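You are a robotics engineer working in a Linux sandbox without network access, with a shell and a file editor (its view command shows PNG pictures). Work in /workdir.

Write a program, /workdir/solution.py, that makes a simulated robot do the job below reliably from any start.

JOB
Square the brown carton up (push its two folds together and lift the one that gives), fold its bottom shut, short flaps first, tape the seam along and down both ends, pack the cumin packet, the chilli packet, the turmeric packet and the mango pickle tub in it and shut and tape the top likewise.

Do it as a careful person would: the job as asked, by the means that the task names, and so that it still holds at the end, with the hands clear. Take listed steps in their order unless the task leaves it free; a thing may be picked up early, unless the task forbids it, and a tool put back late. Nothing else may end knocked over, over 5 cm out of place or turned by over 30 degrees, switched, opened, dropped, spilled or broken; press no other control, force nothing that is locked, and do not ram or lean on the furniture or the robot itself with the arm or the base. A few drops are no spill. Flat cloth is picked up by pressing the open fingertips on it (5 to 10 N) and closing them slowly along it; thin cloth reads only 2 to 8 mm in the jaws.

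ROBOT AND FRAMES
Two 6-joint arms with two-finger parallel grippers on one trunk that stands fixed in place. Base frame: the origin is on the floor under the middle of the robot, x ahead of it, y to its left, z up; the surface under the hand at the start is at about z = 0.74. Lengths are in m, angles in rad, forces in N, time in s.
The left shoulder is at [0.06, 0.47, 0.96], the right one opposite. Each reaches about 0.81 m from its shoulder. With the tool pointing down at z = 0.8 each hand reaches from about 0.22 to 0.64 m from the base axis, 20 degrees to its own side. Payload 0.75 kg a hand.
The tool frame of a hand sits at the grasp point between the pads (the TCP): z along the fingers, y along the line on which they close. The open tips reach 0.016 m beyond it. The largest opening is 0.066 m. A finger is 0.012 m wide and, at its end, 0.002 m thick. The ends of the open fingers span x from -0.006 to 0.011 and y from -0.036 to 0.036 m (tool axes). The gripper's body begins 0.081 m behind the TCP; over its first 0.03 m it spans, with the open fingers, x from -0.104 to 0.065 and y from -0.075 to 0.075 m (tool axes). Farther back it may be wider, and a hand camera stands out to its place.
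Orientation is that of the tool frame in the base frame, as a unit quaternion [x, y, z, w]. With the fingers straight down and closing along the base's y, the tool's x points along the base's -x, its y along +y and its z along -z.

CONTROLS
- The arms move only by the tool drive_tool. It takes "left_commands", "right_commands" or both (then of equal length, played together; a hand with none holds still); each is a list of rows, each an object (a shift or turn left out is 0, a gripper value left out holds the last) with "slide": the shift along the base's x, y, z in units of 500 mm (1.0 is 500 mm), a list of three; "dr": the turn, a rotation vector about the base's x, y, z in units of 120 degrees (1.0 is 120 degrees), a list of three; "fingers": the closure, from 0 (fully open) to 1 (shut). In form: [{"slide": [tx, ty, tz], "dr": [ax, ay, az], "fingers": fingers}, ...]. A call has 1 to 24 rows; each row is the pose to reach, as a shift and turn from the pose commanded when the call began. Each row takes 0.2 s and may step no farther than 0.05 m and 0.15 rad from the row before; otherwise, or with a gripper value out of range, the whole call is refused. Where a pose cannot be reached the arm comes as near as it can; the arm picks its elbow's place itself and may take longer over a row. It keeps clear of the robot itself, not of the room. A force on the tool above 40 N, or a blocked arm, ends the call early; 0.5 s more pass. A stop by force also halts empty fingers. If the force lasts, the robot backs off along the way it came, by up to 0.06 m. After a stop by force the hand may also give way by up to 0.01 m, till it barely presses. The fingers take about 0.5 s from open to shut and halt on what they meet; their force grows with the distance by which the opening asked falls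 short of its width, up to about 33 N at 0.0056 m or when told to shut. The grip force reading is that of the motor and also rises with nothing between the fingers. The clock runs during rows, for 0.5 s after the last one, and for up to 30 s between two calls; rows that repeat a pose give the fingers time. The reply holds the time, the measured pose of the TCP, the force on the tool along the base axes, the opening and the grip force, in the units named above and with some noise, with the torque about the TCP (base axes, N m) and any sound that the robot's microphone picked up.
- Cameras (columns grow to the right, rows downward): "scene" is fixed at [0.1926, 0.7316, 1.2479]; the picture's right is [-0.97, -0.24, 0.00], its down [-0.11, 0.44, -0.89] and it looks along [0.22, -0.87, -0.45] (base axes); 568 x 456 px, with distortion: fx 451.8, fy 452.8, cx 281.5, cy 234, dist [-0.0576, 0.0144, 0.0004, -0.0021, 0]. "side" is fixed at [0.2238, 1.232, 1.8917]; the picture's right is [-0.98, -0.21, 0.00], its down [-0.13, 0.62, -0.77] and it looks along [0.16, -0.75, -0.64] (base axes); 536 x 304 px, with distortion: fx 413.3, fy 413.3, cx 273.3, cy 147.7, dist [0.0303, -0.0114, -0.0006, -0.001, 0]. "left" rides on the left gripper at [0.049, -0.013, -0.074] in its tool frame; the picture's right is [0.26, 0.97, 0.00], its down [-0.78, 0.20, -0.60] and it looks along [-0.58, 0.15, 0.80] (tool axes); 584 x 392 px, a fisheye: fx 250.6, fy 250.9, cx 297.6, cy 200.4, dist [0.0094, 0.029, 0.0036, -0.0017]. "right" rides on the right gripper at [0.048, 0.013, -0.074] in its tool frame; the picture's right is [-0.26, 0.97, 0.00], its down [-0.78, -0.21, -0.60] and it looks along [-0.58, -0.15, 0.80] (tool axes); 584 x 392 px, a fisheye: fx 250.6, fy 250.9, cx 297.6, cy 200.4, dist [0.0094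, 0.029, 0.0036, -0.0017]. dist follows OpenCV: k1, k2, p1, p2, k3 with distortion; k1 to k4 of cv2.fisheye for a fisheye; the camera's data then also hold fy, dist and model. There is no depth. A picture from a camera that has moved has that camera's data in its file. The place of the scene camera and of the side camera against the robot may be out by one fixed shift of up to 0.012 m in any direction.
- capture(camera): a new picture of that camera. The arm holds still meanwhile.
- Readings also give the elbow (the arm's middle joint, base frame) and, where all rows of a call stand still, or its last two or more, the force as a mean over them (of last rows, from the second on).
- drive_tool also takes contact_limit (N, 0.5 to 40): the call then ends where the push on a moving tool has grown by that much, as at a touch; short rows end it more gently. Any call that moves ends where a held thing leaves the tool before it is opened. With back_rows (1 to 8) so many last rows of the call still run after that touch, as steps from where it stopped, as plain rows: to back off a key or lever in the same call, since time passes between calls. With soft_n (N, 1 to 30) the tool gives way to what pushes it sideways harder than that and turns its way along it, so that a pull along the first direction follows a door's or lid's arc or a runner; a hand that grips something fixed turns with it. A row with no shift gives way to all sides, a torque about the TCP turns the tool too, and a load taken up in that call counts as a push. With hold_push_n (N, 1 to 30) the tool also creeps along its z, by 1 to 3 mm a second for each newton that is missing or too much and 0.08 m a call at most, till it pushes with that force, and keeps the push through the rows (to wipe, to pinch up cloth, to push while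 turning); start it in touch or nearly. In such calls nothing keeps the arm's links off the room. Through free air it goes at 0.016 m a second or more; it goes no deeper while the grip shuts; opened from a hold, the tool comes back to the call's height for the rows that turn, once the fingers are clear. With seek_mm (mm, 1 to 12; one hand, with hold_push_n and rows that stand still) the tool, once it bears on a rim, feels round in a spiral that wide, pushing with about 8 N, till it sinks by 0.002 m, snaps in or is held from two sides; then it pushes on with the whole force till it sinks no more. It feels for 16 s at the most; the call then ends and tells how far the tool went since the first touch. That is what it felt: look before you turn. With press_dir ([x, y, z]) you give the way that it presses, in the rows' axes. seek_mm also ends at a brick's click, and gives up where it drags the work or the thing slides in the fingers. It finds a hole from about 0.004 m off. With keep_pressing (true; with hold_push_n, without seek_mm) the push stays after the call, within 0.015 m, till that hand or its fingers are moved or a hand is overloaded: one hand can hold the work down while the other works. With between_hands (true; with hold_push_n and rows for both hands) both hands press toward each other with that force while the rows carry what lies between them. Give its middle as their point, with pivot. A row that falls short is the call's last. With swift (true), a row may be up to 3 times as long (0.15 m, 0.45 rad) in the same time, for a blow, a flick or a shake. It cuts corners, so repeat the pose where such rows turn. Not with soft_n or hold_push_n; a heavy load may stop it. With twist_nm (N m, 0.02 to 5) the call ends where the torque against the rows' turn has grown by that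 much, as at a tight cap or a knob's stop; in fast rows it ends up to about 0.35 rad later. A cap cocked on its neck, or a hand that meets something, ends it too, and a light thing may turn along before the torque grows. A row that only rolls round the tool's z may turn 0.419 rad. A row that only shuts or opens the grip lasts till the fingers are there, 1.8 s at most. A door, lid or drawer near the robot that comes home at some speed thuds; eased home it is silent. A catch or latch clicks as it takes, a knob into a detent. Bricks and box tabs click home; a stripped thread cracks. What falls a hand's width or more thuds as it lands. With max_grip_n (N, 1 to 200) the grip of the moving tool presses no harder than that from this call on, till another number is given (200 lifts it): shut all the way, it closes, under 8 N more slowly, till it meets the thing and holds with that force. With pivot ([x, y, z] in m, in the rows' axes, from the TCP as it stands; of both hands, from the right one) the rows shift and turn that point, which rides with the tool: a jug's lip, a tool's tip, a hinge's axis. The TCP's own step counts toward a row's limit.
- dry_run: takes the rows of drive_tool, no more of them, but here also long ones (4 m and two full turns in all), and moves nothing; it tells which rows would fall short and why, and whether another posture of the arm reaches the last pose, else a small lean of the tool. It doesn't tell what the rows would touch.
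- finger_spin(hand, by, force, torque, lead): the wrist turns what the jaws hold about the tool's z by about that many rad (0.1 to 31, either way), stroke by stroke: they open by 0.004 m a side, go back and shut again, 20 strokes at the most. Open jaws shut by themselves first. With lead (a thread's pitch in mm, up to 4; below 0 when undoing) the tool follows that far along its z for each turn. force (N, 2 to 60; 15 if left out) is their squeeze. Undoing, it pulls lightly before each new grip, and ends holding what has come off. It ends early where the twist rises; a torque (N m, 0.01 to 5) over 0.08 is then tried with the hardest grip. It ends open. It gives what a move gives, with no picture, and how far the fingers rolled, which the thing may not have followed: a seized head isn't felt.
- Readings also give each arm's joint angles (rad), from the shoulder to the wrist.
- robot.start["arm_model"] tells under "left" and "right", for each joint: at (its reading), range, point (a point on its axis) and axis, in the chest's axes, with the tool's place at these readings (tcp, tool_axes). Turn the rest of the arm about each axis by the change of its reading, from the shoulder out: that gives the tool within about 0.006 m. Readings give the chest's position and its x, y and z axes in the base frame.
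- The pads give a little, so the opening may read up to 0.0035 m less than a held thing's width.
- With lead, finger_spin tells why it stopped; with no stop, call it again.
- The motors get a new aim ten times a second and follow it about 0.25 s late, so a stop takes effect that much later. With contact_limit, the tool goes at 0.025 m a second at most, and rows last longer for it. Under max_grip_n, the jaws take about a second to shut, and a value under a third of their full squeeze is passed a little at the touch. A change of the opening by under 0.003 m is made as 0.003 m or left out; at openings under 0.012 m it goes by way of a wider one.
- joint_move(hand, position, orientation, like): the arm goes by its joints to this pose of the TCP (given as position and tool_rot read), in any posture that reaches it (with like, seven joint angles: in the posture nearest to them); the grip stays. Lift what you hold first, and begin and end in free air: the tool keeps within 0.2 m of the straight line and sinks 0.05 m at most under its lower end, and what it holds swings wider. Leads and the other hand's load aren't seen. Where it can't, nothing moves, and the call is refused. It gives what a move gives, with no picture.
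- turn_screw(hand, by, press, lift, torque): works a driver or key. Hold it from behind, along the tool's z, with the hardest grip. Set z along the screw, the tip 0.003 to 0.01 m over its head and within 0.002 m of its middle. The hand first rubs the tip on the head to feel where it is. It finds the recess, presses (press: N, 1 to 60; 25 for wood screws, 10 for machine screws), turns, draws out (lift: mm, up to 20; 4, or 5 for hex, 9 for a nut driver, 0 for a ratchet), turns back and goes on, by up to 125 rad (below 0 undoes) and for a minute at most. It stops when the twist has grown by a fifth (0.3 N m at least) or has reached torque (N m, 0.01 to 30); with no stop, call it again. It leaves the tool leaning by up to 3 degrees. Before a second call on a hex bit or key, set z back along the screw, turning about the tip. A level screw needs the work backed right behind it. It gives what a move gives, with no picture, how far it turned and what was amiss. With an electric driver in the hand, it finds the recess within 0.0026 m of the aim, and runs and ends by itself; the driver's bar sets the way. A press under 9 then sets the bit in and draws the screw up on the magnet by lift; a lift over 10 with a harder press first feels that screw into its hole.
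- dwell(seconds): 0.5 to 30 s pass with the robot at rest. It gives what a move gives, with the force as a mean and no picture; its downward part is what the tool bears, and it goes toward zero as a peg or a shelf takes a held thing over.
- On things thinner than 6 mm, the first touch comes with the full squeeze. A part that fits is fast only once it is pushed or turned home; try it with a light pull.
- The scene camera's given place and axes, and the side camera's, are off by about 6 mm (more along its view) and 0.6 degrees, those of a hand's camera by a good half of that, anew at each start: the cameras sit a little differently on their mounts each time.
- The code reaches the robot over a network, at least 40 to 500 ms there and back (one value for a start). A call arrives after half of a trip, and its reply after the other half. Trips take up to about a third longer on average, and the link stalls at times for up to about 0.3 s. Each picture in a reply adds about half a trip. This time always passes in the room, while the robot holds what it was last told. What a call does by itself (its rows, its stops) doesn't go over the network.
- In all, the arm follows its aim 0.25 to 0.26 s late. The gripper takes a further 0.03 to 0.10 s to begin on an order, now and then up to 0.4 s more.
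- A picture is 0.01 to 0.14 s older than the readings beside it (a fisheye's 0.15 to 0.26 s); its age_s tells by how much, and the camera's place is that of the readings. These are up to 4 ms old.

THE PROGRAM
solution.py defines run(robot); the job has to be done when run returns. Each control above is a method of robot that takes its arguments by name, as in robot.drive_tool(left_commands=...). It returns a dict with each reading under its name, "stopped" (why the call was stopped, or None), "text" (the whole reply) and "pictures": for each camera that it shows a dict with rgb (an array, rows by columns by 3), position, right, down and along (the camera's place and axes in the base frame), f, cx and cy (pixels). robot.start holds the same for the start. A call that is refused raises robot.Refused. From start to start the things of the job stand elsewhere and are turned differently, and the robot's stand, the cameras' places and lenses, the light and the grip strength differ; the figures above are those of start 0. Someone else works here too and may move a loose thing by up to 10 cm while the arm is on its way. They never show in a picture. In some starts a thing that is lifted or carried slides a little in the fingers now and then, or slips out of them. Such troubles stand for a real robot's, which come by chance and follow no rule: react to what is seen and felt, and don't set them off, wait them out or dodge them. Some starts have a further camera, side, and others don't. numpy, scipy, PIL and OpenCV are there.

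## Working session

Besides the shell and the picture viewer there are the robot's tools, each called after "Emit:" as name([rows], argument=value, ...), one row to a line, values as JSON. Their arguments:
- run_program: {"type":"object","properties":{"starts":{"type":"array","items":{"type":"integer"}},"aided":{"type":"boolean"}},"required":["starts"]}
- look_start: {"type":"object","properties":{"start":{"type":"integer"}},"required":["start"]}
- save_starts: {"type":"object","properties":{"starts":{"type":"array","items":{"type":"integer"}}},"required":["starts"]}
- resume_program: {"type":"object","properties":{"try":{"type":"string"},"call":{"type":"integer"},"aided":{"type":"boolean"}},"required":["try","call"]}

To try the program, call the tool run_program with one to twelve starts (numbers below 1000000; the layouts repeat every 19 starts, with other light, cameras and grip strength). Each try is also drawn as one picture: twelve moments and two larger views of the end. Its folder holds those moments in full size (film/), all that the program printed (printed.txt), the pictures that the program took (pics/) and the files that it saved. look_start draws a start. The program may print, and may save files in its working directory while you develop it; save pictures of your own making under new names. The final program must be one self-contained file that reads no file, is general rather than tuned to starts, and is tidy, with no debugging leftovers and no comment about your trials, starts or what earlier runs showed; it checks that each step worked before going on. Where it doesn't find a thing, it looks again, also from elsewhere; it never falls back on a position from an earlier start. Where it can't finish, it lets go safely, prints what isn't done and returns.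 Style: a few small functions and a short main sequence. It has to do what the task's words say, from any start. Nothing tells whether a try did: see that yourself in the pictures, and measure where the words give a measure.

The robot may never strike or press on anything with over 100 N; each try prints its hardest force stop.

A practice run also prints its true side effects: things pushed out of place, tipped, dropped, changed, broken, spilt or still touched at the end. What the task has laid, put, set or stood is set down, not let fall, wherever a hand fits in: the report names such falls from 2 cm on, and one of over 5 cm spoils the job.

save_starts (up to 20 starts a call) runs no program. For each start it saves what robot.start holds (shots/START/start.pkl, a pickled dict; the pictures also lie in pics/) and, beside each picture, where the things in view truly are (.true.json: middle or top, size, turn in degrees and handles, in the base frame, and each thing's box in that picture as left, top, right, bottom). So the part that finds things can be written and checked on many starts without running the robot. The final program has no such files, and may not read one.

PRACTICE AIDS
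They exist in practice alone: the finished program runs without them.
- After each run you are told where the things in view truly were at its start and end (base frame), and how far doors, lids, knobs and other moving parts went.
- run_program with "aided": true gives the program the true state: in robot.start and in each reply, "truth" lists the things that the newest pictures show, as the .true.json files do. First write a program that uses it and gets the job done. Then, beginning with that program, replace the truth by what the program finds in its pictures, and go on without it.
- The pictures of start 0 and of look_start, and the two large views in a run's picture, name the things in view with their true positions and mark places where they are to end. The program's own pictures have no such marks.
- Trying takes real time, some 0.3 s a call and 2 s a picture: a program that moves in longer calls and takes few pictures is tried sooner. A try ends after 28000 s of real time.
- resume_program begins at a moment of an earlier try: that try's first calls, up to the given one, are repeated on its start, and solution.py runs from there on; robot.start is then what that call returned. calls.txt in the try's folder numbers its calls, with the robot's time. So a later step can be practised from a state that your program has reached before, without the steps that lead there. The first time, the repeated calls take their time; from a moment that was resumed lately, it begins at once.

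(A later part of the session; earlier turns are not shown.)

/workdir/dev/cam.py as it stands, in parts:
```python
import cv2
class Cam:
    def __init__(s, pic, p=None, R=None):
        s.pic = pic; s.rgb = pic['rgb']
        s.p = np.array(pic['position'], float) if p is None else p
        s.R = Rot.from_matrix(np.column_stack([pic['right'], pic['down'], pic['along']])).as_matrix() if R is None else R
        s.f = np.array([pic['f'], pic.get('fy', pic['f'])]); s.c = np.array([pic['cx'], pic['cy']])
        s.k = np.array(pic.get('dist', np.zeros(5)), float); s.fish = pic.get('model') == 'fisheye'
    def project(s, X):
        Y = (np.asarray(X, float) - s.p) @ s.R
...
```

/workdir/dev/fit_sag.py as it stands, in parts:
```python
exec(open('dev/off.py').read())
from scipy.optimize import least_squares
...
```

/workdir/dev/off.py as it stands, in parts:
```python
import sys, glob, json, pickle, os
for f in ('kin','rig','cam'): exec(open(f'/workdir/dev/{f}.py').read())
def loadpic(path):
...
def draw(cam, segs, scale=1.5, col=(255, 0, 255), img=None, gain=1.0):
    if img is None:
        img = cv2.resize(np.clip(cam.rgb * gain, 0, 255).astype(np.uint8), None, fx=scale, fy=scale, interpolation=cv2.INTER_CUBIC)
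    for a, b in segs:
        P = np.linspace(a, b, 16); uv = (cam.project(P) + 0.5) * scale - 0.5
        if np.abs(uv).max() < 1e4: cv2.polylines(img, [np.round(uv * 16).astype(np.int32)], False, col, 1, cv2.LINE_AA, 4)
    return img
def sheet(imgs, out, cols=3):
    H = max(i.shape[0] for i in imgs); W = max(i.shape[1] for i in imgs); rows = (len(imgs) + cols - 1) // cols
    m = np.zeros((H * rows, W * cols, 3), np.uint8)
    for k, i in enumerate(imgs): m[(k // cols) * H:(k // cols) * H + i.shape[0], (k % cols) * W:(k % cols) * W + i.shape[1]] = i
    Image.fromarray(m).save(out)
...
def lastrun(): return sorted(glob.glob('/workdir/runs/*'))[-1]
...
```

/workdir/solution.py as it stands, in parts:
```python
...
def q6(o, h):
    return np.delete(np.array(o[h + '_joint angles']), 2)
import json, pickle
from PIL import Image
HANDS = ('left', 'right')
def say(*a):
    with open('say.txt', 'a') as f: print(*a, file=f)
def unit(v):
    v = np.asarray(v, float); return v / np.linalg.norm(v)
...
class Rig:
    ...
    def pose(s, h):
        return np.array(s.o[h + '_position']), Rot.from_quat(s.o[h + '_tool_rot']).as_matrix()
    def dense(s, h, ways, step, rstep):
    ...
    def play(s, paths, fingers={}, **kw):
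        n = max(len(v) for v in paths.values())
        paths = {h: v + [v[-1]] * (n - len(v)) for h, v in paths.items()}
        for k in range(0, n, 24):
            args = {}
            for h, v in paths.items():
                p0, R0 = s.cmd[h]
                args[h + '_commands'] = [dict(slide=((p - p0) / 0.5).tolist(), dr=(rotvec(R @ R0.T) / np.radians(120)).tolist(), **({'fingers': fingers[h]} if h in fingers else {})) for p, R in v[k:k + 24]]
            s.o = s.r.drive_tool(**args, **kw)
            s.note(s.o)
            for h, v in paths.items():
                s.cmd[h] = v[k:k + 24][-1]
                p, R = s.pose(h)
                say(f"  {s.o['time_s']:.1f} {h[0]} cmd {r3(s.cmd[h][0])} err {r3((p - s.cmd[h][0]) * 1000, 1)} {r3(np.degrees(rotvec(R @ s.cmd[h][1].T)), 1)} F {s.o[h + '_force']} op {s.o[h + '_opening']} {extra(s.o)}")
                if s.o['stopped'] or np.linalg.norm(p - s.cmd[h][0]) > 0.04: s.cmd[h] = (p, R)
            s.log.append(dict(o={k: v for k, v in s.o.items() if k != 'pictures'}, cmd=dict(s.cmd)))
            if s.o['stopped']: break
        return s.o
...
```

```bash
cd /workdir; mkdir -p src; cat > src/10_motion.py <<'EOF'
import cv2
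import numpy as np
from scipy.optimize import least_squares
from scipy.spatial.transform import Rotation

HANDS = ('left', 'right')
TABLE = 0.74
X, Y, Z = np.eye(3)


class Failed(Exception):
    """A step that could not be done."""


# ---------------------------------------------------------------- geometry

def unit(v):
    v = np.asarray(v, float)
    return v / np.linalg.norm(v)


def turn(axis, degrees):
    return Rotation.from_rotvec(np.radians(degrees) * np.asarray(axis, float)).as_matrix()


def rotmat(v):
    return Rotation.from_rotvec(v).as_matrix()


def rotvec(R):
    return Rotation.from_matrix(R).as_rotvec()


def frame(z, y):
    """Tool axes with the fingers along z, closing along y."""
    z = unit(z)
    y = unit(y - z * np.dot(y, z))
    return np.column_stack([np.cross(y, z), y, z])


def wrap(angle):
    return (angle + np.pi) % (2 * np.pi) - np.pi


# ---------------------------------------------------------------- arm model

SIDE = {'left': -1.0, 'right': 1.0}
UPPER, UPPER_BEND, FOREARM, HAND = 0.30585, 0.19595, 0.3, 0.1997
JOINT_LOW = np.array([-3.05, -1.81, 0.22, -3.05, -1.83, -3.05])
JOINT_HIGH = np.array([3.05, 1.22, 3.10, 3.05, 2.19, 3.05])
JOINT_PLAY = np.array([0.0044, 0.012, 0.009, 0.003, 0.003, 0.005])
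JOINT_SAG = np.array([0.0, 0.044, 0.023, 0.066, 0.054, 0.017])


def shoulder(hand):
    return np.array([0.06, -0.47 * SIDE[hand], 0.96])


def about_z(a):
    c, s = np.cos(a), np.sin(a)
    return np.array([[c, -s, 0], [s, c, 0], [0, 0, 1.0]])


def about_y(a):
    c, s = np.cos(a), np.sin(a)
    return np.array([[c, 0, s], [0, 1.0, 0], [-s, 0, c]])


def chain(hand, q):
    """Tool pose, and the axis and a point of each joint."""
    s, base = SIDE[hand], shoulder(hand)
    waist = about_z(s * q[0])
    elbow = base + UPPER * (waist @ about_y(q[1] + UPPER_BEND))[:, 2]
    forearm = waist @ about_y(q[1] + q[2])
    wrist = elbow + FOREARM * forearm[:, 2]
    rolled = forearm @ about_z(s * q[3])
    R = rolled @ about_y(q[4]) @ about_z(s * q[5])
    axes = np.array([s * Z, waist[:, 1], waist[:, 1], s * forearm[:, 2], rolled[:, 1], s * R[:, 2]])
    return wrist + HAND * R[:, 2], R, axes, np.array([base, base, elbow, wrist, wrist, wrist])


def joints_for(hand, p, R, like=None):
    """Joint angles for a tool pose (nearest to like), or None if it is too far."""
    s, w = SIDE[hand], p - HAND * R[:, 2] - shoulder(hand)
    heading, out = np.arctan2(w[1], w[0]), np.hypot(w[0], w[1])
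    cosine = (w @ w - UPPER ** 2 - FOREARM ** 2) / (2 * UPPER * FOREARM)
    if abs(cosine) > 1:
        return None
    bend = np.arccos(cosine)
    lean = np.arctan2(out, w[2]) - np.arctan2(FOREARM * np.sin(bend), UPPER + FOREARM * cosine)
    M = (about_z(heading) @ about_y(lean + bend)).T @ R
    roll, spin = np.arctan2(M[1, 2], M[0, 2]), np.arctan2(M[2, 1], -M[2, 0])
    pitch = np.arccos(np.clip(M[2, 2], -1, 1))
    arm = [s * heading, lean - UPPER_BEND, bend + UPPER_BEND]
    options = [np.array(arm + [s * roll, pitch, s * spin]),
               np.array(arm + [s * wrap(roll + np.pi), -pitch, s * wrap(spin + np.pi)])]
    like = np.array(arm + [0, 0.3, 0]) if like is None else like
    return min(options, key=lambda q: np.abs(q - like).sum())


def joint_margin(q):
    return -1.0 if q is None else np.minimum(q - JOINT_LOW, JOINT_HIGH - q).min()


def sag(hand, q):
    """How far the joints give under the hand's weight."""
    _, R, axes, points = chain(hand, q)
    weight_at = points[3] + 0.1 * R[:, 2] - 0.012 * R[:, 0]
    return JOINT_SAG * np.einsum('ij,ij->i', np.cross(weight_at - points, -Z), axes)


class Arm:
    """Turns wanted tool poses into commands that allow for the joints' play and sag."""

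    def __init__(self, hand, reply):
        self.hand = hand
        self.read(reply)
        self.play = np.zeros(6)
        self.shift, self.twist = np.zeros(3), np.eye(3)
        self.rest()
        self.sent = chain(hand, self.q - sag(hand, self.q))[:2]

    def read(self, reply):
        get = lambda key: np.array(reply[f'{self.hand}_{key}'], float)
        self.p, self.R = get('position'), Rotation.from_quat(get('tool_rot')).as_matrix()
        self.joints = np.delete(get('joint angles'), 2)
        self.force, self.opening = get('force'), float(get('opening'))

    def rest(self):
        """Takes the pose that is read as the wanted one."""
        self.aim, self.q = (self.p, self.R), self.joints

    def command(self, p, R):
        self.aim = (p, R)
        p, R = p + self.shift, self.twist @ R
        q = joints_for(self.hand, p, R, self.q)
        if q is None:
            raise Failed(f'the {self.hand} hand cannot reach {np.round(p, 3)}')
        self.play = np.clip(self.play + 5 * (q - self.q), -JOINT_PLAY, JOINT_PLAY)
        self.q = q
        return chain(self.hand, q + self.play - sag(self.hand, q))[:2]

    def learn(self):
        """Takes what a move through free air fell short into the next commands."""
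        self.shift = np.clip(self.shift + self.aim[0] - self.p, -0.03, 0.03)
        self.twist = rotmat(np.clip(rotvec(self.aim[1] @ self.R.T @ self.twist), -0.12, 0.12))
        q = joints_for(self.hand, self.aim[0] + self.shift, self.twist @ self.aim[1], self.q)
        self.q = self.q if q is None else q

    def error(self):
        return np.linalg.norm(self.aim[0] - self.p)


class Rig:
    """Both arms and the cameras."""

    def __init__(self, robot):
        self.robot, self.reply = robot, robot.start
        self.arm = {hand: Arm(hand, robot.start) for hand in HANDS}

    def take(self, reply):
        self.reply = reply
        for arm in self.arm.values():
            arm.read(reply)

    def send(self, poses, fingers, options):
        rows = {}
        for hand, path in poses.items():
            p0, R0 = self.arm[hand].sent
            grip = {'fingers': float(fingers[hand])} if hand in fingers else {}
            rows[f'{hand}_commands'] = [dict(slide=((p - p0) / 0.5).tolist(),
                                             dr=(rotvec(R @ R0.T) / np.radians(120)).tolist(), **grip)
                                        for p, R in path]
        self.take(self.robot.drive_tool(**rows, **options))
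        for hand, path in poses.items():
            self.arm[hand].sent = path[-1]

    def follow(self, paths, fingers={}, free=True, **options):
        """Plays equally long lists of close poses; returns why it was stopped, or None."""
        poses = {hand: [self.arm[hand].command(*pose) for pose in path] for hand, path in paths.items()}
        poses = subdivide(poses, {hand: self.arm[hand].sent for hand in poses})
        for k in range(0, len(next(iter(poses.values()))), 24):
            self.send({hand: path[k:k + 24] for hand, path in poses.items()}, fingers, options)
            if self.reply['stopped']:
                for hand in poses:
                    arm = self.arm[hand]
                    arm.rest()
                    arm.sent = arm.aim
                return self.reply['stopped']
        for hand in paths if free is True else free or ():
            self.arm[hand].learn()

    def move(self, left=None, right=None, fingers={}, step=0.035, spin=0.11, **options):
        """Straight moves through poses (position, axes); None keeps the last; two hands go in step."""
        ways = {hand: way for hand, way in zip(HANDS, (left, right)) if way}
        last = {hand: self.arm[hand].aim for hand in ways}
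        paths = {hand: [] for hand in ways}
        for k in range(max(map(len, ways.values()))):
            goal = {hand: [old if new is None else np.asarray(new, float)
                           for old, new in zip(last[hand], way[min(k, len(way) - 1)])] for hand, way in ways.items()}
            count = max(steps_between(last[hand], goal[hand], step, spin) for hand in ways)
            for hand in ways:
                paths[hand] += between(last[hand], goal[hand], count)
            last = goal
        return self.follow(paths, fingers, **options)

    def go(self, hand, *way, fingers=None, **options):
        return self.move(**{hand: way or [(None, None)]}, fingers={} if fingers is None else {hand: fingers}, **options)

    def look(self, camera):
        return Camera(self.robot.capture(camera=camera)['pictures'][camera])


def steps_between(a, b, step, spin):
    far = max(np.linalg.norm(b[0] - a[0]) / step, np.linalg.norm(rotvec(b[1] @ a[1].T)) / spin)
    return max(1, int(np.ceil(far - 1e-6)))


def between(a, b, count):
    v = rotvec(b[1] @ a[1].T)
    return [(a[0] + (b[0] - a[0]) * t, rotmat(v * t) @ a[1]) for t in np.arange(1, count + 1) / count]


def subdivide(paths, last):
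    """Splits the rows that are longer than the controller takes."""
    out = {hand: [] for hand in paths}
    for k in range(len(next(iter(paths.values())))):
        count = max(steps_between(last[hand], path[k], 0.049, 0.147) for hand, path in paths.items())
        for hand, path in paths.items():
            out[hand] += between(last[hand], path[k], count)
        last = {hand: path[k] for hand, path in paths.items()}
    return out


EOF
sed -e 's/^import cv2$//' -e 's/class Cam:/class Camera:/' -e 's/Rot\./Rotation./' dev/cam.py > src/20_camera.py
cat > dev/dbg.py <<'EOF'
# ---- development logging (never part of the final program)
import pickle, traceback
def say(*a):
    with open('say.txt', 'a') as f: print(*a, file=f)
def r3(x, n=3): return np.round(np.asarray(x, float), n).tolist()
LOG = []; TRUTH = {}; NCALL = [0]
def _note(o):
    for t in o.get('truth') or []: TRUTH[t['name'].replace('brown carton ', '')] = dict(t, n=NCALL[0])
def _extra(o):
    return ' | '.join(l for l in o['text'].split('\n') if not l.startswith(('left_', 'right_', 'chest', 'time_s', 'left joints', 'right joints', 'stops so far', 'truth')))[:230]
def tline():
    c = TRUTH.get('brown carton')
    if not c: return ''
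    return f"C {c['centre']} {c['yaw']:.0f} {c.get('tilt')} " + ' '.join(f"{''.join(w[0] for w in k.split())}={v['now']:.0f}" for k, v in sorted(TRUTH.items()) if 'now' in v and v['n'] == NCALL[0] and (abs(v['now']) > 1.5) and k not in ('back wall', 'right wall'))
class Spy:
    def __init__(s, robot): s.r = robot; s.start = robot.start; s.Refused = robot.Refused; _note(robot.start)
    def __getattr__(s, name):
        def call(**kw):
            o = getattr(s.r, name)(**kw); NCALL[0] += 1; _note(o)
            LOG.append(dict(n=NCALL[0], name=name, kw=kw, o={k: v for k, v in o.items() if k != 'pictures'}, pic=(o.get('pictures') or {}).get(kw.get('camera')), cam=kw.get('camera')))
            return o
        return call
_follow = Rig.follow
def _logged(s, paths, fingers={}, free=True, **options):
    aims = {h: v[-1] for h, v in paths.items()}
    out = _follow(s, paths, fingers, free, **options)
    line = f"#{NCALL[0]} {s.reply['time_s']:.0f}s"
    for h, (p, R) in aims.items():
        a = s.arm[h]
        line += f" {h[0].upper()} {r3(p)} e{r3((a.p - p) * 1000, 0)} {np.degrees(np.linalg.norm(rotvec(a.R @ R.T))):.0f}d F{r3(a.force, 0)} o{a.opening*1000:.0f}".replace('.0,', ',').replace('.0]', ']').replace(', ', ',')
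    say(line, tline(), _extra(s.reply))
    return out
Rig.follow = _logged
def run(robot):
    rig = Rig(Spy(robot))
    try: trial(rig)
    except Exception: say(traceback.format_exc()); print(traceback.format_exc()[-300:])
    pickle.dump(LOG, open('log.pkl', 'wb'))
EOF
cat > mk.sh <<'EOF'
#!/bin/bash
cd /workdir; cat src/[0-8]*.py dev/dbg.py "$@" > solution.py; python3 -m py_compile solution.py; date
EOF
python3 - <<'EOF'
s=open('dev/off.py').read()
s=s.replace("for f in ('kin','rig','cam'): exec(open(f'/workdir/dev/{f}.py').read())","from PIL import Image\nfor _f in sorted(glob.glob('/workdir/src/[0-8]*.py')): exec(compile(open(_f).read(),_f,'exec'))\nCam=Camera\nnp.set_printoptions(linewidth=200,suppress=True,precision=4)\ndef r3(x, n=3): return np.round(np.asarray(x, float), n).tolist()")
s+='''
def log(run=None): return pickle.load(open((run or lastrun())+'/log.pkl','rb'))
def shots(run=None, out='/workdir/tmp/a.png', cols=3, scale=0.9, sel=None, cams=None, gain=1.4):
    P=[e for e in log(run) if e['cam'] and (cams is None or e['cam'] in cams)]
    if sel is not None: P=[P[i] for i in sel] if not isinstance(sel,slice) else P[sel]
    ims=[]
    for e in P:
        im=draw(Cam(e['pic']),[],scale,gain=gain); cv2.putText(im,f"#{e['n']} {e['cam']}",(4,14),0,0.5,(255,255,0),1); ims.append(im)
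    sheet(ims,out,cols)
'''
open('dev/off.py','w').write(s)
EOF
cat > dev/e4.py <<'EOF'
def lean(hand, t, a=X):
    s = SIDE[hand]; u = np.cross(Z, a)
    return frame(s * u * np.sin(np.radians(t)) - Z * np.cos(np.radians(t)), -s * a)
def tipat(p, R, off):
    return (np.asarray(p) - R @ off, R)
def trial(rig):
    c = np.array(TRUTH['brown carton']['centre']); c[2] = TABLE
    RL, RR = lean('left', 20), lean('right', 20)
    tip = np.array([0.008, 0, 0.016])
    pl, pr = c + [0, 0.05, 0.008], c + [0, -0.16, 0.012]
    rig.move([tipat(pl + Z * 0.12, RL, tip), tipat(pl + Z * 0.02, RL, tip)], [tipat(pr + Z * 0.12, RR, tip), tipat(pr + Z * 0.02, RR, tip)], fingers={'left': 0.3, 'right': 0.3})
    for dz in (0.004, -0.008):
        rig.move([tipat(pl + Z * dz, RL, tip)], [tipat(pr + Z * dz, RR, tip)], free=dz > 0)
    d = np.array([-0.05, 0.015, 0])
    rig.move([tipat(pl + d + Z * dz, RL, tip)], [tipat(pr + d + Z * dz, RR, tip)], free=False, step=0.01)
    rig.look('scene')
    rig.move([tipat(pl + d + Z * 0.06, RL, tip)], [tipat(pr + d + Z * 0.08, RR, tip)])
    c = np.array(TRUTH['brown carton']['centre']); c[2] = TABLE
    RL, RR = lean('left', 45), lean('right', 28)
    pl, pr = c + [0, 0.105 + 0.018, 0.0], c + [0, -0.255 - 0.022, 0.0]
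    rig.move([tipat(pl + Z * 0.07, RL, tip), tipat(pl + Z * 0.012, RL, tip)], [tipat(pr + Z * 0.09, RR, tip), tipat(pr + Z * 0.012, RR, tip)], fingers={'left': 0.2, 'right': 0.3})
    rig.move([tipat(pl, RL, tip)], [tipat(pr, RR, tip)], free=False)
    rig.look('left'); rig.look('right')
    pl = pl - Y * 0.012
    rig.move([tipat(pl, RL, tip)], [tipat(pr + Y * 0.015, RR, tip)], free=False, step=0.005)
    rig.move([tipat(pl, RL, tip)], [tipat(pr + Y * 0.028, RR, tip)], free=False, step=0.005)
    rig.look('left'); rig.look('right')
    hinge = c + [0, -0.105, 0.0]
    arc = lambda a, r: hinge + r * np.array([0, -np.cos(np.radians(a)), np.sin(np.radians(a))])
    for a, r in ((6, 0.144), (14, 0.144), (30, 0.144), (55, 0.14), (75, 0.135), (90, 0.13), (100, 0.13)):
        rig.go('right', tipat(arc(a, r), RR, tip), free=False, step=0.01)
        if a in (14, 55, 90): rig.look('scene')
    rig.go('right', tipat(arc(60, 0.18), RR, tip), step=0.02)
    rig.robot.dwell(seconds=5); rig.go('right'); rig.look('scene')
EOF
./mk.sh dev/e4.py
```

```text
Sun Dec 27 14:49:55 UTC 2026
```

Emit:
run_program(starts=[1], aided=true)

```text
start 1: the program ran to its end; ended at 41 s after 28 calls; force stops 1, the hardest at 40 N; side effects: none; picture: runs/006_start1/film.png
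truly, at the start (base frame, m): brown carton middle [0.385, 0.07, 0.742], turned -90.0 degrees; cumin packet middle [0.585, 0.12, 0.758], turned -87.0 degrees; brown carton inside top [0.34, 0.07, 0.818], turned -90.0 degrees; chilli packet middle [0.585, 0.037, 0.758], turned -89.0 degrees; turmeric packet middle [0.585, -0.047, 0.758], turned -93.0 degrees; mango pickle tub middle [0.578, -0.144, 0.774], turned -76.0 degrees; brown carton back bottom flap middle [0.296, -0.08, 0.751], turned to 0.0 degrees (shut 90.0, open 0.0); brown carton back wall middle [0.385, -0.08, 0.751], turned to 178.0 degrees (shut 90.0, open 0.0); brown carton right bottom flap middle [0.3, -0.11, 0.744], turned to -0.0 degrees (shut 90.0, open 0.0); brown carton right wall middle [0.385, -0.11, 0.744], turned to 2.0 degrees (shut 90.0, open 0.0); brown carton back top flap middle [0.474, -0.08, 0.751], turned to 0.0 degrees (shut 90.0, open 0.0); blue tape gun middle [0.419, -0.267, 0.769], turned 0.0 degrees; brown carton front bottom flap middle [0.296, 0.07, 0.742], turned to 0.0 degrees (shut 90.0, open 0.0); brown carton left bottom flap middle [0.3, 0.1, 0.748], turned to 0.0 degrees (shut 90.0, open 0.0); brown carton left wall middle [0.385, 0.1, 0.748], turned to 2.0 degrees (shut 90.0, open 0.0); brown carton front top flap middle [0.474, 0.07, 0.742], turned to 0.0 degrees (shut 90.0, open 0.0)
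truly, at the end (base frame, m): brown carton middle [0.346, 0.078, 0.742], turned -90.0 degrees; cumin packet middle [0.585, 0.12, 0.758], turned -87.0 degrees; brown carton inside top [0.301, 0.078, 0.818], turned -90.0 degrees; chilli packet middle [0.585, 0.037, 0.758], turned -89.0 degrees; turmeric packet middle [0.585, -0.047, 0.758], turned -93.0 degrees; mango pickle tub middle [0.578, -0.144, 0.774], turned -76.0 degrees; brown carton left wall middle [0.346, 0.131, 0.798], turned to 44.6 degrees (shut 90.0, open 0.0); brown carton back wall middle [0.345, -0.029, 0.851], turned to 135.4 degrees (shut 90.0, open 0.0); brown carton left bottom flap middle [0.261, 0.132, 0.798], turned to 0.0 degrees (shut 90.0, open 0.0); brown carton left top flap middle [0.431, 0.13, 0.798], turned to 0.0 degrees (shut 90.0, open 0.0); brown carton right wall middle [0.344, -0.082, 0.795], turned to 44.6 degrees (shut 90.0, open 0.0); brown carton back bottom flap middle [0.256, -0.028, 0.851], turned to 0.0 degrees (shut 90.0, open 0.0); brown carton back top flap middle [0.434, -0.029, 0.851], turned to 0.0 degrees (shut 90.0, open 0.0); brown carton right bottom flap middle [0.259, -0.081, 0.795], turned to 0.0 degrees (shut 90.0, open 0.0); brown carton right top flap middle [0.429, -0.082, 0.795], turned to -0.0 degrees (shut 90.0, open 0.0); brown carton front bottom flap middle [0.257, 0.079, 0.742], turned to 0.1 degrees (shut 90.0, open 0.0)
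truly, parts that move: brown carton back bottom flap turns from 90 (shut) to 0 (open) degrees: 0 at the start, 0 to 0 on the way, 0 at the end; brown carton back wall turns from 90 (shut) to 0 (open) degrees: 178 at the start, 76.4 to 178 on the way, 135.4 at the end; brown carton right bottom flap turns from 90 (shut) to 0 (open) degrees: -0 at the start, -0 to 0.1 on the way, 0 at the end; brown carton right wall turns from 90 (shut) to 0 (open) degrees: 2 at the start, 2 to 103.6 on the way, 44.6 at the end; brown carton back top flap turns from 90 (shut) to 0 (open) degrees: 0 at the start, 0 to 0 on the way, 0 at the end; brown carton front bottom flap turns from 90 (shut) to 0 (open) degrees: 0 at the start, 0 to 0.1 on the way, 0.1 at the end; brown carton left bottom flap turns from 90 (shut) to 0 (open) degrees: 0 at the start, 0 to 0 on the way, 0 at the end; brown carton left wall turns from 90 (shut) to 0 (open) degrees: 2 at the start, 2 to 103.6 on the way, 44.6 at the end
```

```bash
cd /workdir; cat > v.sh <<'EOF'
#!/bin/bash
cd /workdir; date; R=$(ls -d runs/* | tail -1); echo $R; tail -n ${2:-60} $R/say.txt; python3 -c "exec(open('dev/off.py').read()); shots($1)"
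EOF
chmod +x v.sh; ./v.sh
```

```text
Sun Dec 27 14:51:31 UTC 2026
runs/006_start1
#1 4s L [0.385,0.118,0.786] e[-1,1,-2] 1d F[-2,0,3] o46 R [0.385,-0.088,0.79] e[-1,-0,-1] 0d F[1,2,4] o46 C [0.385, 0.07, 0.742] -90 0 lw=2 
#2 5s L [0.385,0.118,0.77] e[-2,1,-0] 1d F[-5,6,6] o46 R [0.385,-0.088,0.774] e[-0,-1,0] 0d F[-2,-2,9] o46 C [0.385, 0.07, 0.742] -90 0 lw=2 
#3 6s L [0.385,0.118,0.758] e[2,-1,10] 1d F[-12,12,24] o47 R [0.385,-0.088,0.762] e[1,-0,12] 1d F[-15,-18,27] o47 C [0.385, 0.07, 0.742] -90 0 lw=2 
#4 8s L [0.335,0.133,0.758] e[13,-2,11] 3d F[8,-4,4] o45 R [0.335,-0.073,0.762] e[20,-1,14] 3d F[9,2,7] o45 C [0.35, 0.084, 0.742] -88 0 lw=2 
#6 10s L [0.335,0.133,0.826] e[3,-3,3] 1d F[-0,-0,-6] o46 R [0.335,-0.073,0.85] e[1,1,0] 0d F[-0,-1,-6] o46 C [0.346, 0.084, 0.742] -89 0 lw=2 
#7 12s L [0.346,0.213,0.769] e[1,-0,-1] 0d F[-5,2,5] o53 R [0.346,-0.193,0.77] e[-1,-3,-2] 1d F[2,1,3] o46 C [0.346, 0.084, 0.742] -89 0 lw=2 
#8 14s L [0.346,0.213,0.757] e[1,0,2] 0d F[-6,6,13] o52 R [0.346,-0.193,0.758] e[1,-2,4] 0d F[-8,-14,21] o47 C [0.346, 0.084, 0.742] -89 0 lw=2 
#11 16s L [0.346,0.201,0.757] e[4,10,2] 1d F[4,-2,-3] o53 R [0.346,-0.178,0.758] e[7,-11,4] 1d F[3,3,-0] o46 C [0.346, 0.084, 0.742] -89 0 lw=2 stopped in row 3 (right hand): the force on the tool passed its limit at 40 N (the readings are from after the stop); the commanded pose is now the measured one
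#12 18s L [0.346,0.201,0.757] e[9,6,4] 2d F[1,7,4] o53 R [0.346,-0.165,0.758] e[12,-8,6] 2d F[-4,-12,8] o46 C [0.347, 0.09, 0.742] -89 0 lw=2 
#15 20s R [0.346,-0.165,0.773] e[11,-9,3] 2d F[2,-7,-8] o46 C [0.347, 0.09, 0.745] -89 2 lw=2 
#16 21s R [0.346,-0.161,0.793] e[12,-11,4] 2d F[-0,-10,-8] o46 C [0.347, 0.09, 0.751] -89 5 lw=2 
#18 24s R [0.346,-0.146,0.83] e[18,-20,3] 2d F[-0,-16,-4] o46 C [0.347, 0.092, 0.762] -89 11 lw=2 
#19 26s R [0.346,-0.102,0.873] e[15,-5,15] 2d F[-0,-9,-1] o46 C [0.35, 0.09, 0.742] -89 0 lw=56 
#21 28s R [0.346,-0.056,0.888] e[14,2,22] 3d F[-4,-11,10] o46 C [0.35, 0.089, 0.742] -89 0 lw=79 
#22 30s R [0.346,-0.021,0.888] e[12,5,26] 3d F[-4,-9,10] o46 C [0.35, 0.083, 0.742] -90 0 lw=96 
#24 31s R [0.346,0.001,0.886] e[12,1,24] 3d F[-7,-16,12] o46 C [0.35, 0.083, 0.742] -90 0 lw=104 
#25 33s R [0.346,-0.111,0.914] e[3,4,10] 1d F[6,8,-2] o46 C [0.346, 0.078, 0.742] -90 0 lw=45 
#27 40s R [0.346,-0.111,0.914] e[-1,0,5] 1d F[2,4,1] o46 C [0.346, 0.078, 0.742] -90 0 lw=45 
```

View /workdir/tmp/a.png

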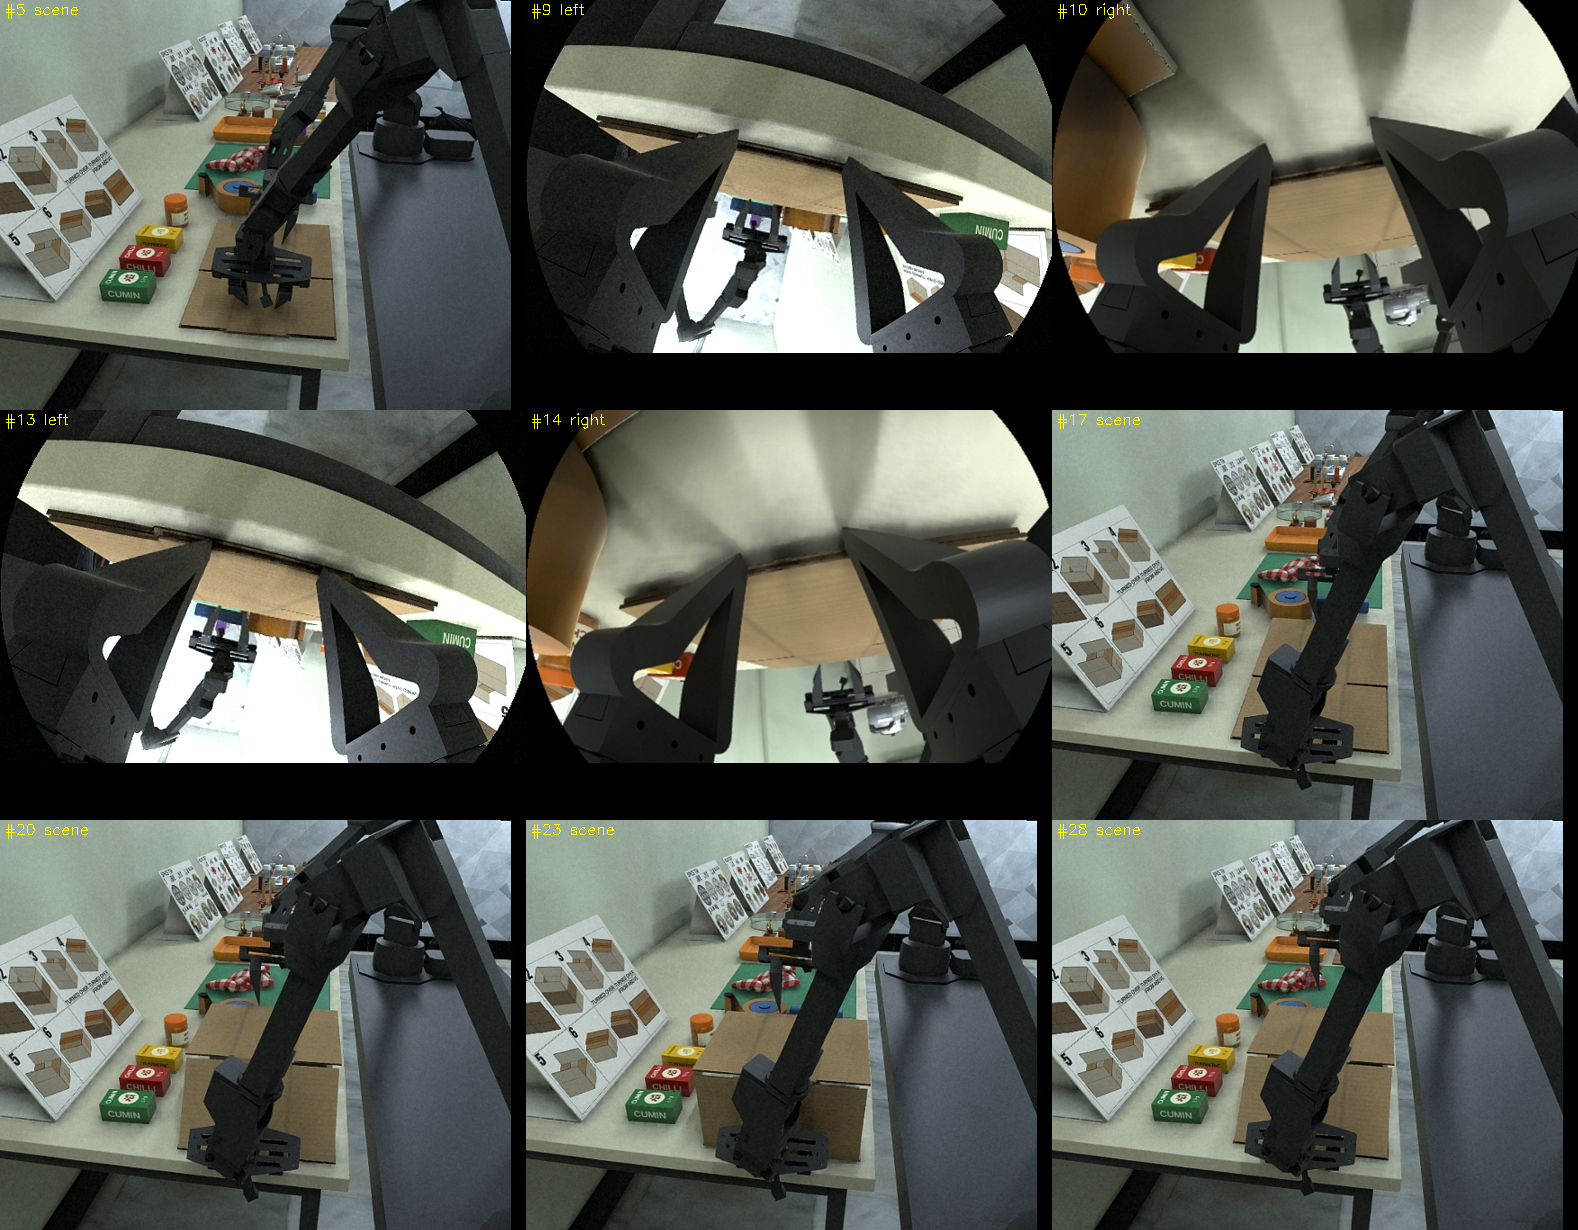

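```bash
cd /workdir; cat > dev/h.py <<'EOF'
def lean(hand, t, a=X):
    s = SIDE[hand]; u = np.cross(Z, a)
    return frame(s * u * np.sin(np.radians(t)) - Z * np.cos(np.radians(t)), -s * a)
def tipat(p, R, off=np.array([0.0025, 0, 0.016])):
    return (np.asarray(p) - R @ off, R)
EOF
cat > dev/e5.py <<'EOF'
def trial(rig):
    L, R = rig.arm['left'], rig.arm['right']
    say(r3(L.p), r3(R.p), tline())
    c = np.array(TRUTH['brown carton']['centre']); c[2] = TABLE
    RR = lean('right', 28)
    hinge = c + [0, -0.105, 0.0]
    arc = lambda a, r: hinge + r * np.array([0, -np.cos(np.radians(a)), np.sin(np.radians(a))])
    rig.go('left', (L.p + [0, 0.05, 0.02], None), (L.p + [0, 0.15, 0.1], None))
    for a in (115, 130):
        rig.go('right', tipat(arc(a, 0.15), RR), free=False, step=0.01)
    rig.look('scene')
    rig.go('right', tipat(arc(130, 0.15) + Z * 0.06, RR), step=0.01)
    rig.robot.dwell(seconds=2); rig.go('right'); rig.look('scene')
EOF
./mk.sh dev/h.py dev/e5.py
```

```text
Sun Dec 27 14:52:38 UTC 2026
```

Emit:
resume_program(try="006_start1", call=24, aided=true)

```text
start 1: the program ran to its end; ended at 43 s after 8 calls; force stops 1, the hardest at 40 N; side effects: parcel right is still touched; picture: runs/007_start1/film.png
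truly, at the start (base frame, m): brown carton middle [0.385, 0.07, 0.742], turned -90.0 degrees; cumin packet middle [0.585, 0.12, 0.758], turned -87.0 degrees; brown carton inside top [0.34, 0.07, 0.818], turned -90.0 degrees; chilli packet middle [0.585, 0.037, 0.758], turned -89.0 degrees; turmeric packet middle [0.585, -0.047, 0.758], turned -93.0 degrees; mango pickle tub middle [0.578, -0.144, 0.774], turned -76.0 degrees; brown carton back bottom flap middle [0.296, -0.08, 0.751], turned to 0.0 degrees (shut 90.0, open 0.0); brown carton back wall middle [0.385, -0.08, 0.751], turned to 178.0 degrees (shut 90.0, open 0.0); brown carton right bottom flap middle [0.3, -0.11, 0.744], turned to -0.0 degrees (shut 90.0, open 0.0); brown carton right wall middle [0.385, -0.11, 0.744], turned to 2.0 degrees (shut 90.0, open 0.0); brown carton back top flap middle [0.474, -0.08, 0.751], turned to 0.0 degrees (shut 90.0, open 0.0); blue tape gun middle [0.419, -0.267, 0.769], turned 0.0 degrees; brown carton front bottom flap middle [0.296, 0.07, 0.742], turned to 0.0 degrees (shut 90.0, open 0.0); brown carton left bottom flap middle [0.3, 0.1, 0.748], turned to 0.0 degrees (shut 90.0, open 0.0); brown carton left wall middle [0.385, 0.1, 0.748], turned to 2.0 degrees (shut 90.0, open 0.0); brown carton front top flap middle [0.474, 0.07, 0.742], turned to 0.0 degrees (shut 90.0, open 0.0)
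truly, at the end (base frame, m): cumin packet middle [0.585, 0.12, 0.758], turned -87.0 degrees; brown carton inside top [0.299, 0.243, 0.815], turned -86.0 degrees; chilli packet middle [0.585, 0.037, 0.758], turned -89.0 degrees; turmeric packet middle [0.585, -0.047, 0.758], turned -93.0 degrees; mango pickle tub middle [0.578, -0.144, 0.774], turned -76.0 degrees; brown carton left wall middle [0.339, 0.312, 0.788], turned to 61.7 degrees (shut 90.0, open 0.0); brown carton right wall middle [0.353, 0.106, 0.842], turned to 61.7 degrees (shut 90.0, open 0.0); brown carton left top flap middle [0.424, 0.317, 0.786], turned to 0.0 degrees (shut 90.0, open 0.0); brown carton right bottom flap middle [0.268, 0.101, 0.843], turned to 0.0 degrees (shut 90.0, open 0.0); brown carton back wall middle [0.348, 0.193, 0.89], turned to 118.3 degrees (shut 90.0, open 0.0); brown carton left bottom flap middle [0.255, 0.307, 0.789], turned to 0.0 degrees (shut 90.0, open 0.0); brown carton right top flap middle [0.437, 0.111, 0.841], turned to -0.0 degrees (shut 90.0, open 0.0); brown carton back bottom flap middle [0.259, 0.187, 0.891], turned to 0.0 degrees (shut 90.0, open 0.0); brown carton back top flap middle [0.437, 0.198, 0.888], turned to 0.0 degrees (shut 90.0, open 0.0); brown carton front top flap middle [0.432, 0.23, 0.739], turned to 0.2 degrees (shut 90.0, open 0.0); brown carton front bottom flap middle [0.255, 0.22, 0.741], turned to 0.2 degrees (shut 90.0, open 0.0)
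truly, parts that move: brown carton back bottom flap turns from 90 (shut) to 0 (open) degrees: 0 at the start, 0 to 0 on the way, 0 at the end; brown carton back wall turns from 90 (shut) to 0 (open) degrees: 178 at the start, 74.3 to 178 on the way, 118.3 at the end; brown carton right bottom flap turns from 90 (shut) to 0 (open) degrees: -0 at the start, -0 to 0.1 on the way, 0 at the end; brown carton right wall turns from 90 (shut) to 0 (open) degrees: 2 at the start, 2 to 105.7 on the way, 61.7 at the end; brown carton back top flap turns from 90 (shut) to 0 (open) degrees: 0 at the start, 0 to 0 on the way, 0 at the end; brown carton front bottom flap turns from 90 (shut) to 0 (open) degrees: 0 at the start, 0 to 0.2 on the way, 0.2 at the end; brown carton left bottom flap turns from 90 (shut) to 0 (open) degrees: 0 at the start, 0 to 0 on the way, 0 at the end; brown carton left wall turns from 90 (shut) to 0 (open) degrees: 2 at the start, 2 to 105.7 on the way, 61.7 at the end
```

```bash
cd /workdir; ./v.sh
```

```text
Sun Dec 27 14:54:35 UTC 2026
runs/007_start1
[0.357, 0.21, 0.762] [0.358, 0.002, 0.911] C [0.35, 0.083, 0.742] -90 0 lw=104
#1 33s L [0.357,0.36,0.862] e[-7,-10,-1] 2d F[0,1,-6] o53 C [0.35, 0.082, 0.742] -90 0 lw=106 
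#2 35s R [0.35,0.036,0.891] e[-9,4,-20] 2d F[-7,-12,-1] o46 C [0.342, 0.201, 0.742] -87 0 lw=72 
#3 37s R [0.35,0.069,0.87] e[-9,4,-19] 2d F[-8,-14,-0] o46 C [0.344, 0.225, 0.741] -86 10 lw=64 
#5 39s R [0.35,0.069,0.93] e[-9,4,-22] 2d F[2,0,-6] o46 C [0.344, 0.225, 0.741] -86 10 lw=62 
#7 43s R [0.35,0.069,0.93] e[-7,5,-1] 1d F[0,2,-5] o46 C [0.344, 0.225, 0.741] -86 10 lw=62 
```

```bash
cd /workdir; tail -n 11 runs/007_start1/calls.txt; python3 - <<'EOF'
s=open('dev/dbg.py').read()
s=s.replace("""def run(robot):
    rig = Rig(Spy(robot))
""","""def _state(rig):
    LOG[-1]['state'] = {h: dict(a.__dict__) for h, a in rig.arm.items()}
    LOG[-1]['memo'] = pickle.dumps(MEMO)
MEMO = {}
def run(robot):
    if 'RESUME' in globals(): NCALL[0] = RESUME[0]
    rig = Rig(Spy(robot))
    if 'RESUME' in globals():
        import base64
        st, memo, truth = pickle.loads(base64.b64decode(RESUME[1]))
        MEMO.update(pickle.loads(memo))
        for k, v in truth.items(): TRUTH.setdefault(k, v)
        for h, d in st.items(): rig.arm[h].__dict__.update(d)
        rig.take(robot.start)
""").replace("    say(line, tline()","    _state(s); LOG[-1]['TRUTH'] = dict(TRUTH)\n    say(line, tline()")
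open('dev/dbg.py','w').write(s)
EOF
cat > mk.sh <<'EOF'
#!/bin/bash
# mk.sh [-r RUN CALL] files...
cd /workdir; RES=""
if [ "$1" = "-r" ]; then RES=$(python3 - "$2" "$3" <<'PY'
import sys,pickle,base64,glob
n=int(sys.argv[2]); L=pickle.load(open(f'runs/{sys.argv[1]}/log.pkl','rb'))
e=[e for e in L if e['n']<=n and 'state' in e][-1]
print(f"RESUME = ({n}, {base64.b64encode(pickle.dumps((e['state'],e['memo'],e['TRUTH'])))!r})")
PY
); shift 3; fi
{ cat src/[0-8]*.py dev/dbg.py dev/h.py "$@"; echo "$RES"; } > solution.py; python3 -m py_compile solution.py; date
EOF
cat > dev/e6.py <<'EOF'
def gunframe(gx, gz):
    gx = unit(gx); gz = unit(gz); return np.column_stack([gx, np.cross(gz, gx), gz])
PHI = 25
IN_GUN = frame([np.sin(np.radians(PHI)), 0, -np.cos(np.radians(PHI))], Y)
GRIP = np.array([-0.055, -0.017, -0.004]); ROLLER = np.array([0.141, -0.051, 0.0])
def at_roller(p, G):
    return (np.asarray(p) + G @ (GRIP - ROLLER), G @ IN_GUN)
def gunline():
    t = TRUTH['blue tape gun']; say('   gun', t['centre'], t['yaw'], t['tilt'], t['size'], t['handles'], [k for k in TRUTH if 'tape' in k])
def trial(rig):
    t = TRUTH['blue tape gun']; G = turn(Z, t['yaw']); g = np.array(t['centre'])
    p, R = g + G @ GRIP, G @ IN_GUN
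    rig.move([([0.33, 0.25, 1.0], lean('left', 60))], [(p + Z * 0.15, R), (p + Z * 0.05, R)], fingers={'right': 0.25})
    rig.go('right', (p, R), step=0.015); rig.look('right')
    rig.go('right', fingers=1, free=False); rig.look('right'); gunline()
    rig.go('right', (p + Z * 0.03, R), step=0.01); gunline()
    rig.go('right', (p + Z * 0.2, R)); rig.look('right'); gunline()
    V = gunframe(-Z, -Y)
    rig.go('right', at_roller([0.40, -0.05, 0.88], V)); rig.go('right'); gunline()
    rig.look('right'); rig.look('scene')
    rig.go('left', ([0.40, 0.08, 0.93], frame([0, -1, -0.3], X))); rig.look('left')
    rig.go('left', ([0.40, 0.02, 0.87], frame([0, -1, -0.65], X))); rig.look('left')
    rig.go('left', ([0.45, 0.06, 0.87], frame([0, -1, -0.65], X))); rig.look('left')
EOF
./mk.sh dev/e6.py
```

```text
22 29.6 s drive_tool
23 29.9 s capture
24 31.4 s drive_tool
25 33.4 s drive_tool
26 35.0 s drive_tool
27 36.6 s drive_tool
28 36.9 s capture
29 39.1 s drive_tool
30 41.9 s dwell
31 42.9 s drive_tool
32 43.1 s capture
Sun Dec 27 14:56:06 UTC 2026
```

Emit:
run_program(starts=[1], aided=true)

```text
start 1: the program ran to its end; ended at 25 s after 18 calls; force stops 0; side effects: parcel gun is still touched; picture: runs/008_start1/film.png
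truly, at the start (base frame, m): brown carton middle [0.385, 0.07, 0.742], turned -90.0 degrees; cumin packet middle [0.585, 0.12, 0.758], turned -87.0 degrees; brown carton inside top [0.34, 0.07, 0.818], turned -90.0 degrees; chilli packet middle [0.585, 0.037, 0.758], turned -89.0 degrees; turmeric packet middle [0.585, -0.047, 0.758], turned -93.0 degrees; mango pickle tub middle [0.578, -0.144, 0.774], turned -76.0 degrees; brown carton back bottom flap middle [0.296, -0.08, 0.751], turned to 0.0 degrees (shut 90.0, open 0.0); brown carton back wall middle [0.385, -0.08, 0.751], turned to 178.0 degrees (shut 90.0, open 0.0); brown carton right bottom flap middle [0.3, -0.11, 0.744], turned to -0.0 degrees (shut 90.0, open 0.0); brown carton right wall middle [0.385, -0.11, 0.744], turned to 2.0 degrees (shut 90.0, open 0.0); brown carton back top flap middle [0.474, -0.08, 0.751], turned to 0.0 degrees (shut 90.0, open 0.0); blue tape gun middle [0.419, -0.267, 0.769], turned 0.0 degrees; brown carton front bottom flap middle [0.296, 0.07, 0.742], turned to 0.0 degrees (shut 90.0, open 0.0); brown carton left bottom flap middle [0.3, 0.1, 0.748], turned to 0.0 degrees (shut 90.0, open 0.0); brown carton left wall middle [0.385, 0.1, 0.748], turned to 2.0 degrees (shut 90.0, open 0.0); brown carton front top flap middle [0.474, 0.07, 0.742], turned to 0.0 degrees (shut 90.0, open 0.0)
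truly, at the end (base frame, m): brown carton middle [0.385, 0.07, 0.742], turned -90.0 degrees; cumin packet middle [0.585, 0.12, 0.758], turned -87.0 degrees; brown carton inside top [0.34, 0.07, 0.818], turned -90.0 degrees; chilli packet middle [0.585, 0.037, 0.758], turned -89.0 degrees; turmeric packet middle [0.585, -0.047, 0.758], turned -93.0 degrees; mango pickle tub middle [0.578, -0.144, 0.774], turned -76.0 degrees; blue tape gun middle [0.449, -0.036, 1.002], turned 83.0 degrees; brown carton left top flap middle [0.47, 0.1, 0.748], turned to 0.0 degrees (shut 90.0, open 0.0); brown carton front top flap middle [0.474, 0.07, 0.742], turned to 0.0 degrees (shut 90.0, open 0.0); brown carton left wall middle [0.385, 0.1, 0.748], turned to 2.0 degrees (shut 90.0, open 0.0); brown carton back top flap middle [0.474, -0.08, 0.751], turned to 0.0 degrees (shut 90.0, open 0.0); brown carton back wall middle [0.385, -0.08, 0.751], turned to 178.0 degrees (shut 90.0, open 0.0); brown carton left bottom flap middle [0.3, 0.1, 0.748], turned to 0.0 degrees (shut 90.0, open 0.0); brown carton front bottom flap middle [0.296, 0.07, 0.742], turned to 0.0 degrees (shut 90.0, open 0.0); brown carton right wall middle [0.385, -0.11, 0.744], turned to 2.0 degrees (shut 90.0, open 0.0); brown carton back bottom flap middle [0.296, -0.08, 0.751], turned to 0.0 degrees (shut 90.0, open 0.0)
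truly, parts that move: brown carton back bottom flap turns from 90 (shut) to 0 (open) degrees: 0 at the start, 0 to 0 on the way, 0 at the end; brown carton back wall turns from 90 (shut) to 0 (open) degrees: 178 at the start, 178 to 178 on the way, 178 at the end; brown carton right bottom flap turns from 90 (shut) to 0 (open) degrees: -0 at the start, -0 to -0 on the way, -0 at the end; brown carton right wall turns from 90 (shut) to 0 (open) degrees: 2 at the start, 2 to 2 on the way, 2 at the end; brown carton back top flap turns from 90 (shut) to 0 (open) degrees: 0 at the start, 0 to 0 on the way, 0 at the end; brown carton front bottom flap turns from 90 (shut) to 0 (open) degrees: 0 at the start, 0 to 0 on the way, 0 at the end; brown carton left bottom flap turns from 90 (shut) to 0 (open) degrees: 0 at the start, 0 to 0 on the way, 0 at the end; brown carton left wall turns from 90 (shut) to 0 (open) degrees: 2 at the start, 2 to 2 on the way, 2 at the end
```

```bash
cd /workdir; ./v.sh "scale=1.0"
```

```text
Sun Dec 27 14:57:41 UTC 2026
runs/008_start1
#1 5s L [0.33,0.25,1] e[-1,0,-2] 0d F[-5,-1,1] o66 R [0.364,-0.284,0.815] e[-2,-1,-3] 0d F[1,2,4] o50 C [0.385, 0.07, 0.742] -90 0 lw=2 
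#2 6s R [0.364,-0.284,0.765] e[-1,-1,-1] 1d F[-2,-0,4] o50 C [0.385, 0.07, 0.742] -90 0 lw=2 
#4 8s R [0.364,-0.284,0.765] e[1,-2,-2] 0d F[-2,-1,4] o22 C [0.385, 0.07, 0.742] -90 0 lw=2 
   gun [0.419, -0.261, 0.769] 3.0 0 [0.307, 0.125, 0.058] [[0.327, -0.283, 0.769]] ['blue tape gun']
#6 10s R [0.364,-0.284,0.795] e[1,-4,-2] 0d F[2,0,-11] o22 C [0.385, 0.07, 0.742] -90 0 lw=2 
   gun [0.422, -0.262, 0.789] 3.0 9 [0.307, 0.125, 0.058] [[0.33, -0.284, 0.804]] ['blue tape gun']
#7 12s R [0.364,-0.284,0.965] e[2,3,1] 0d F[0,1,-11] o22 C [0.385, 0.07, 0.742] -90 0 lw=2 
   gun [0.425, -0.259, 0.96] 2.0 11 [0.307, 0.125, 0.058] [[0.334, -0.28, 0.979]] ['blue tape gun']
#9 17s R [0.434,-0.046,1.076] e[-1,2,-6] 1d F[2,-0,-1] o22 C [0.385, 0.07, 0.742] -90 0 lw=2 
#10 18s R [0.434,-0.046,1.076] e[1,2,-6] 1d F[5,2,-2] o22 C [0.385, 0.07, 0.742] -90 0 lw=2 
   gun [0.45, -0.036, 1.003] 82.0 100 [0.307, 0.125, 0.058] [[0.43, -0.052, 1.095]] ['blue tape gun']
#13 21s L [0.4,0.08,0.93] e[-2,-1,2] 1d F[-6,4,3] o66 C [0.385, 0.07, 0.742] -90 0 lw=2 
#15 23s L [0.4,0.02,0.87] e[0,-1,2] 0d F[-7,6,2] o66 C [0.385, 0.07, 0.742] -90 0 lw=2 
#17 24s L [0.45,0.06,0.87] e[4,2,-2] 1d F[-9,5,3] o66 C [0.385, 0.07, 0.742] -90 0 lw=2 
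```

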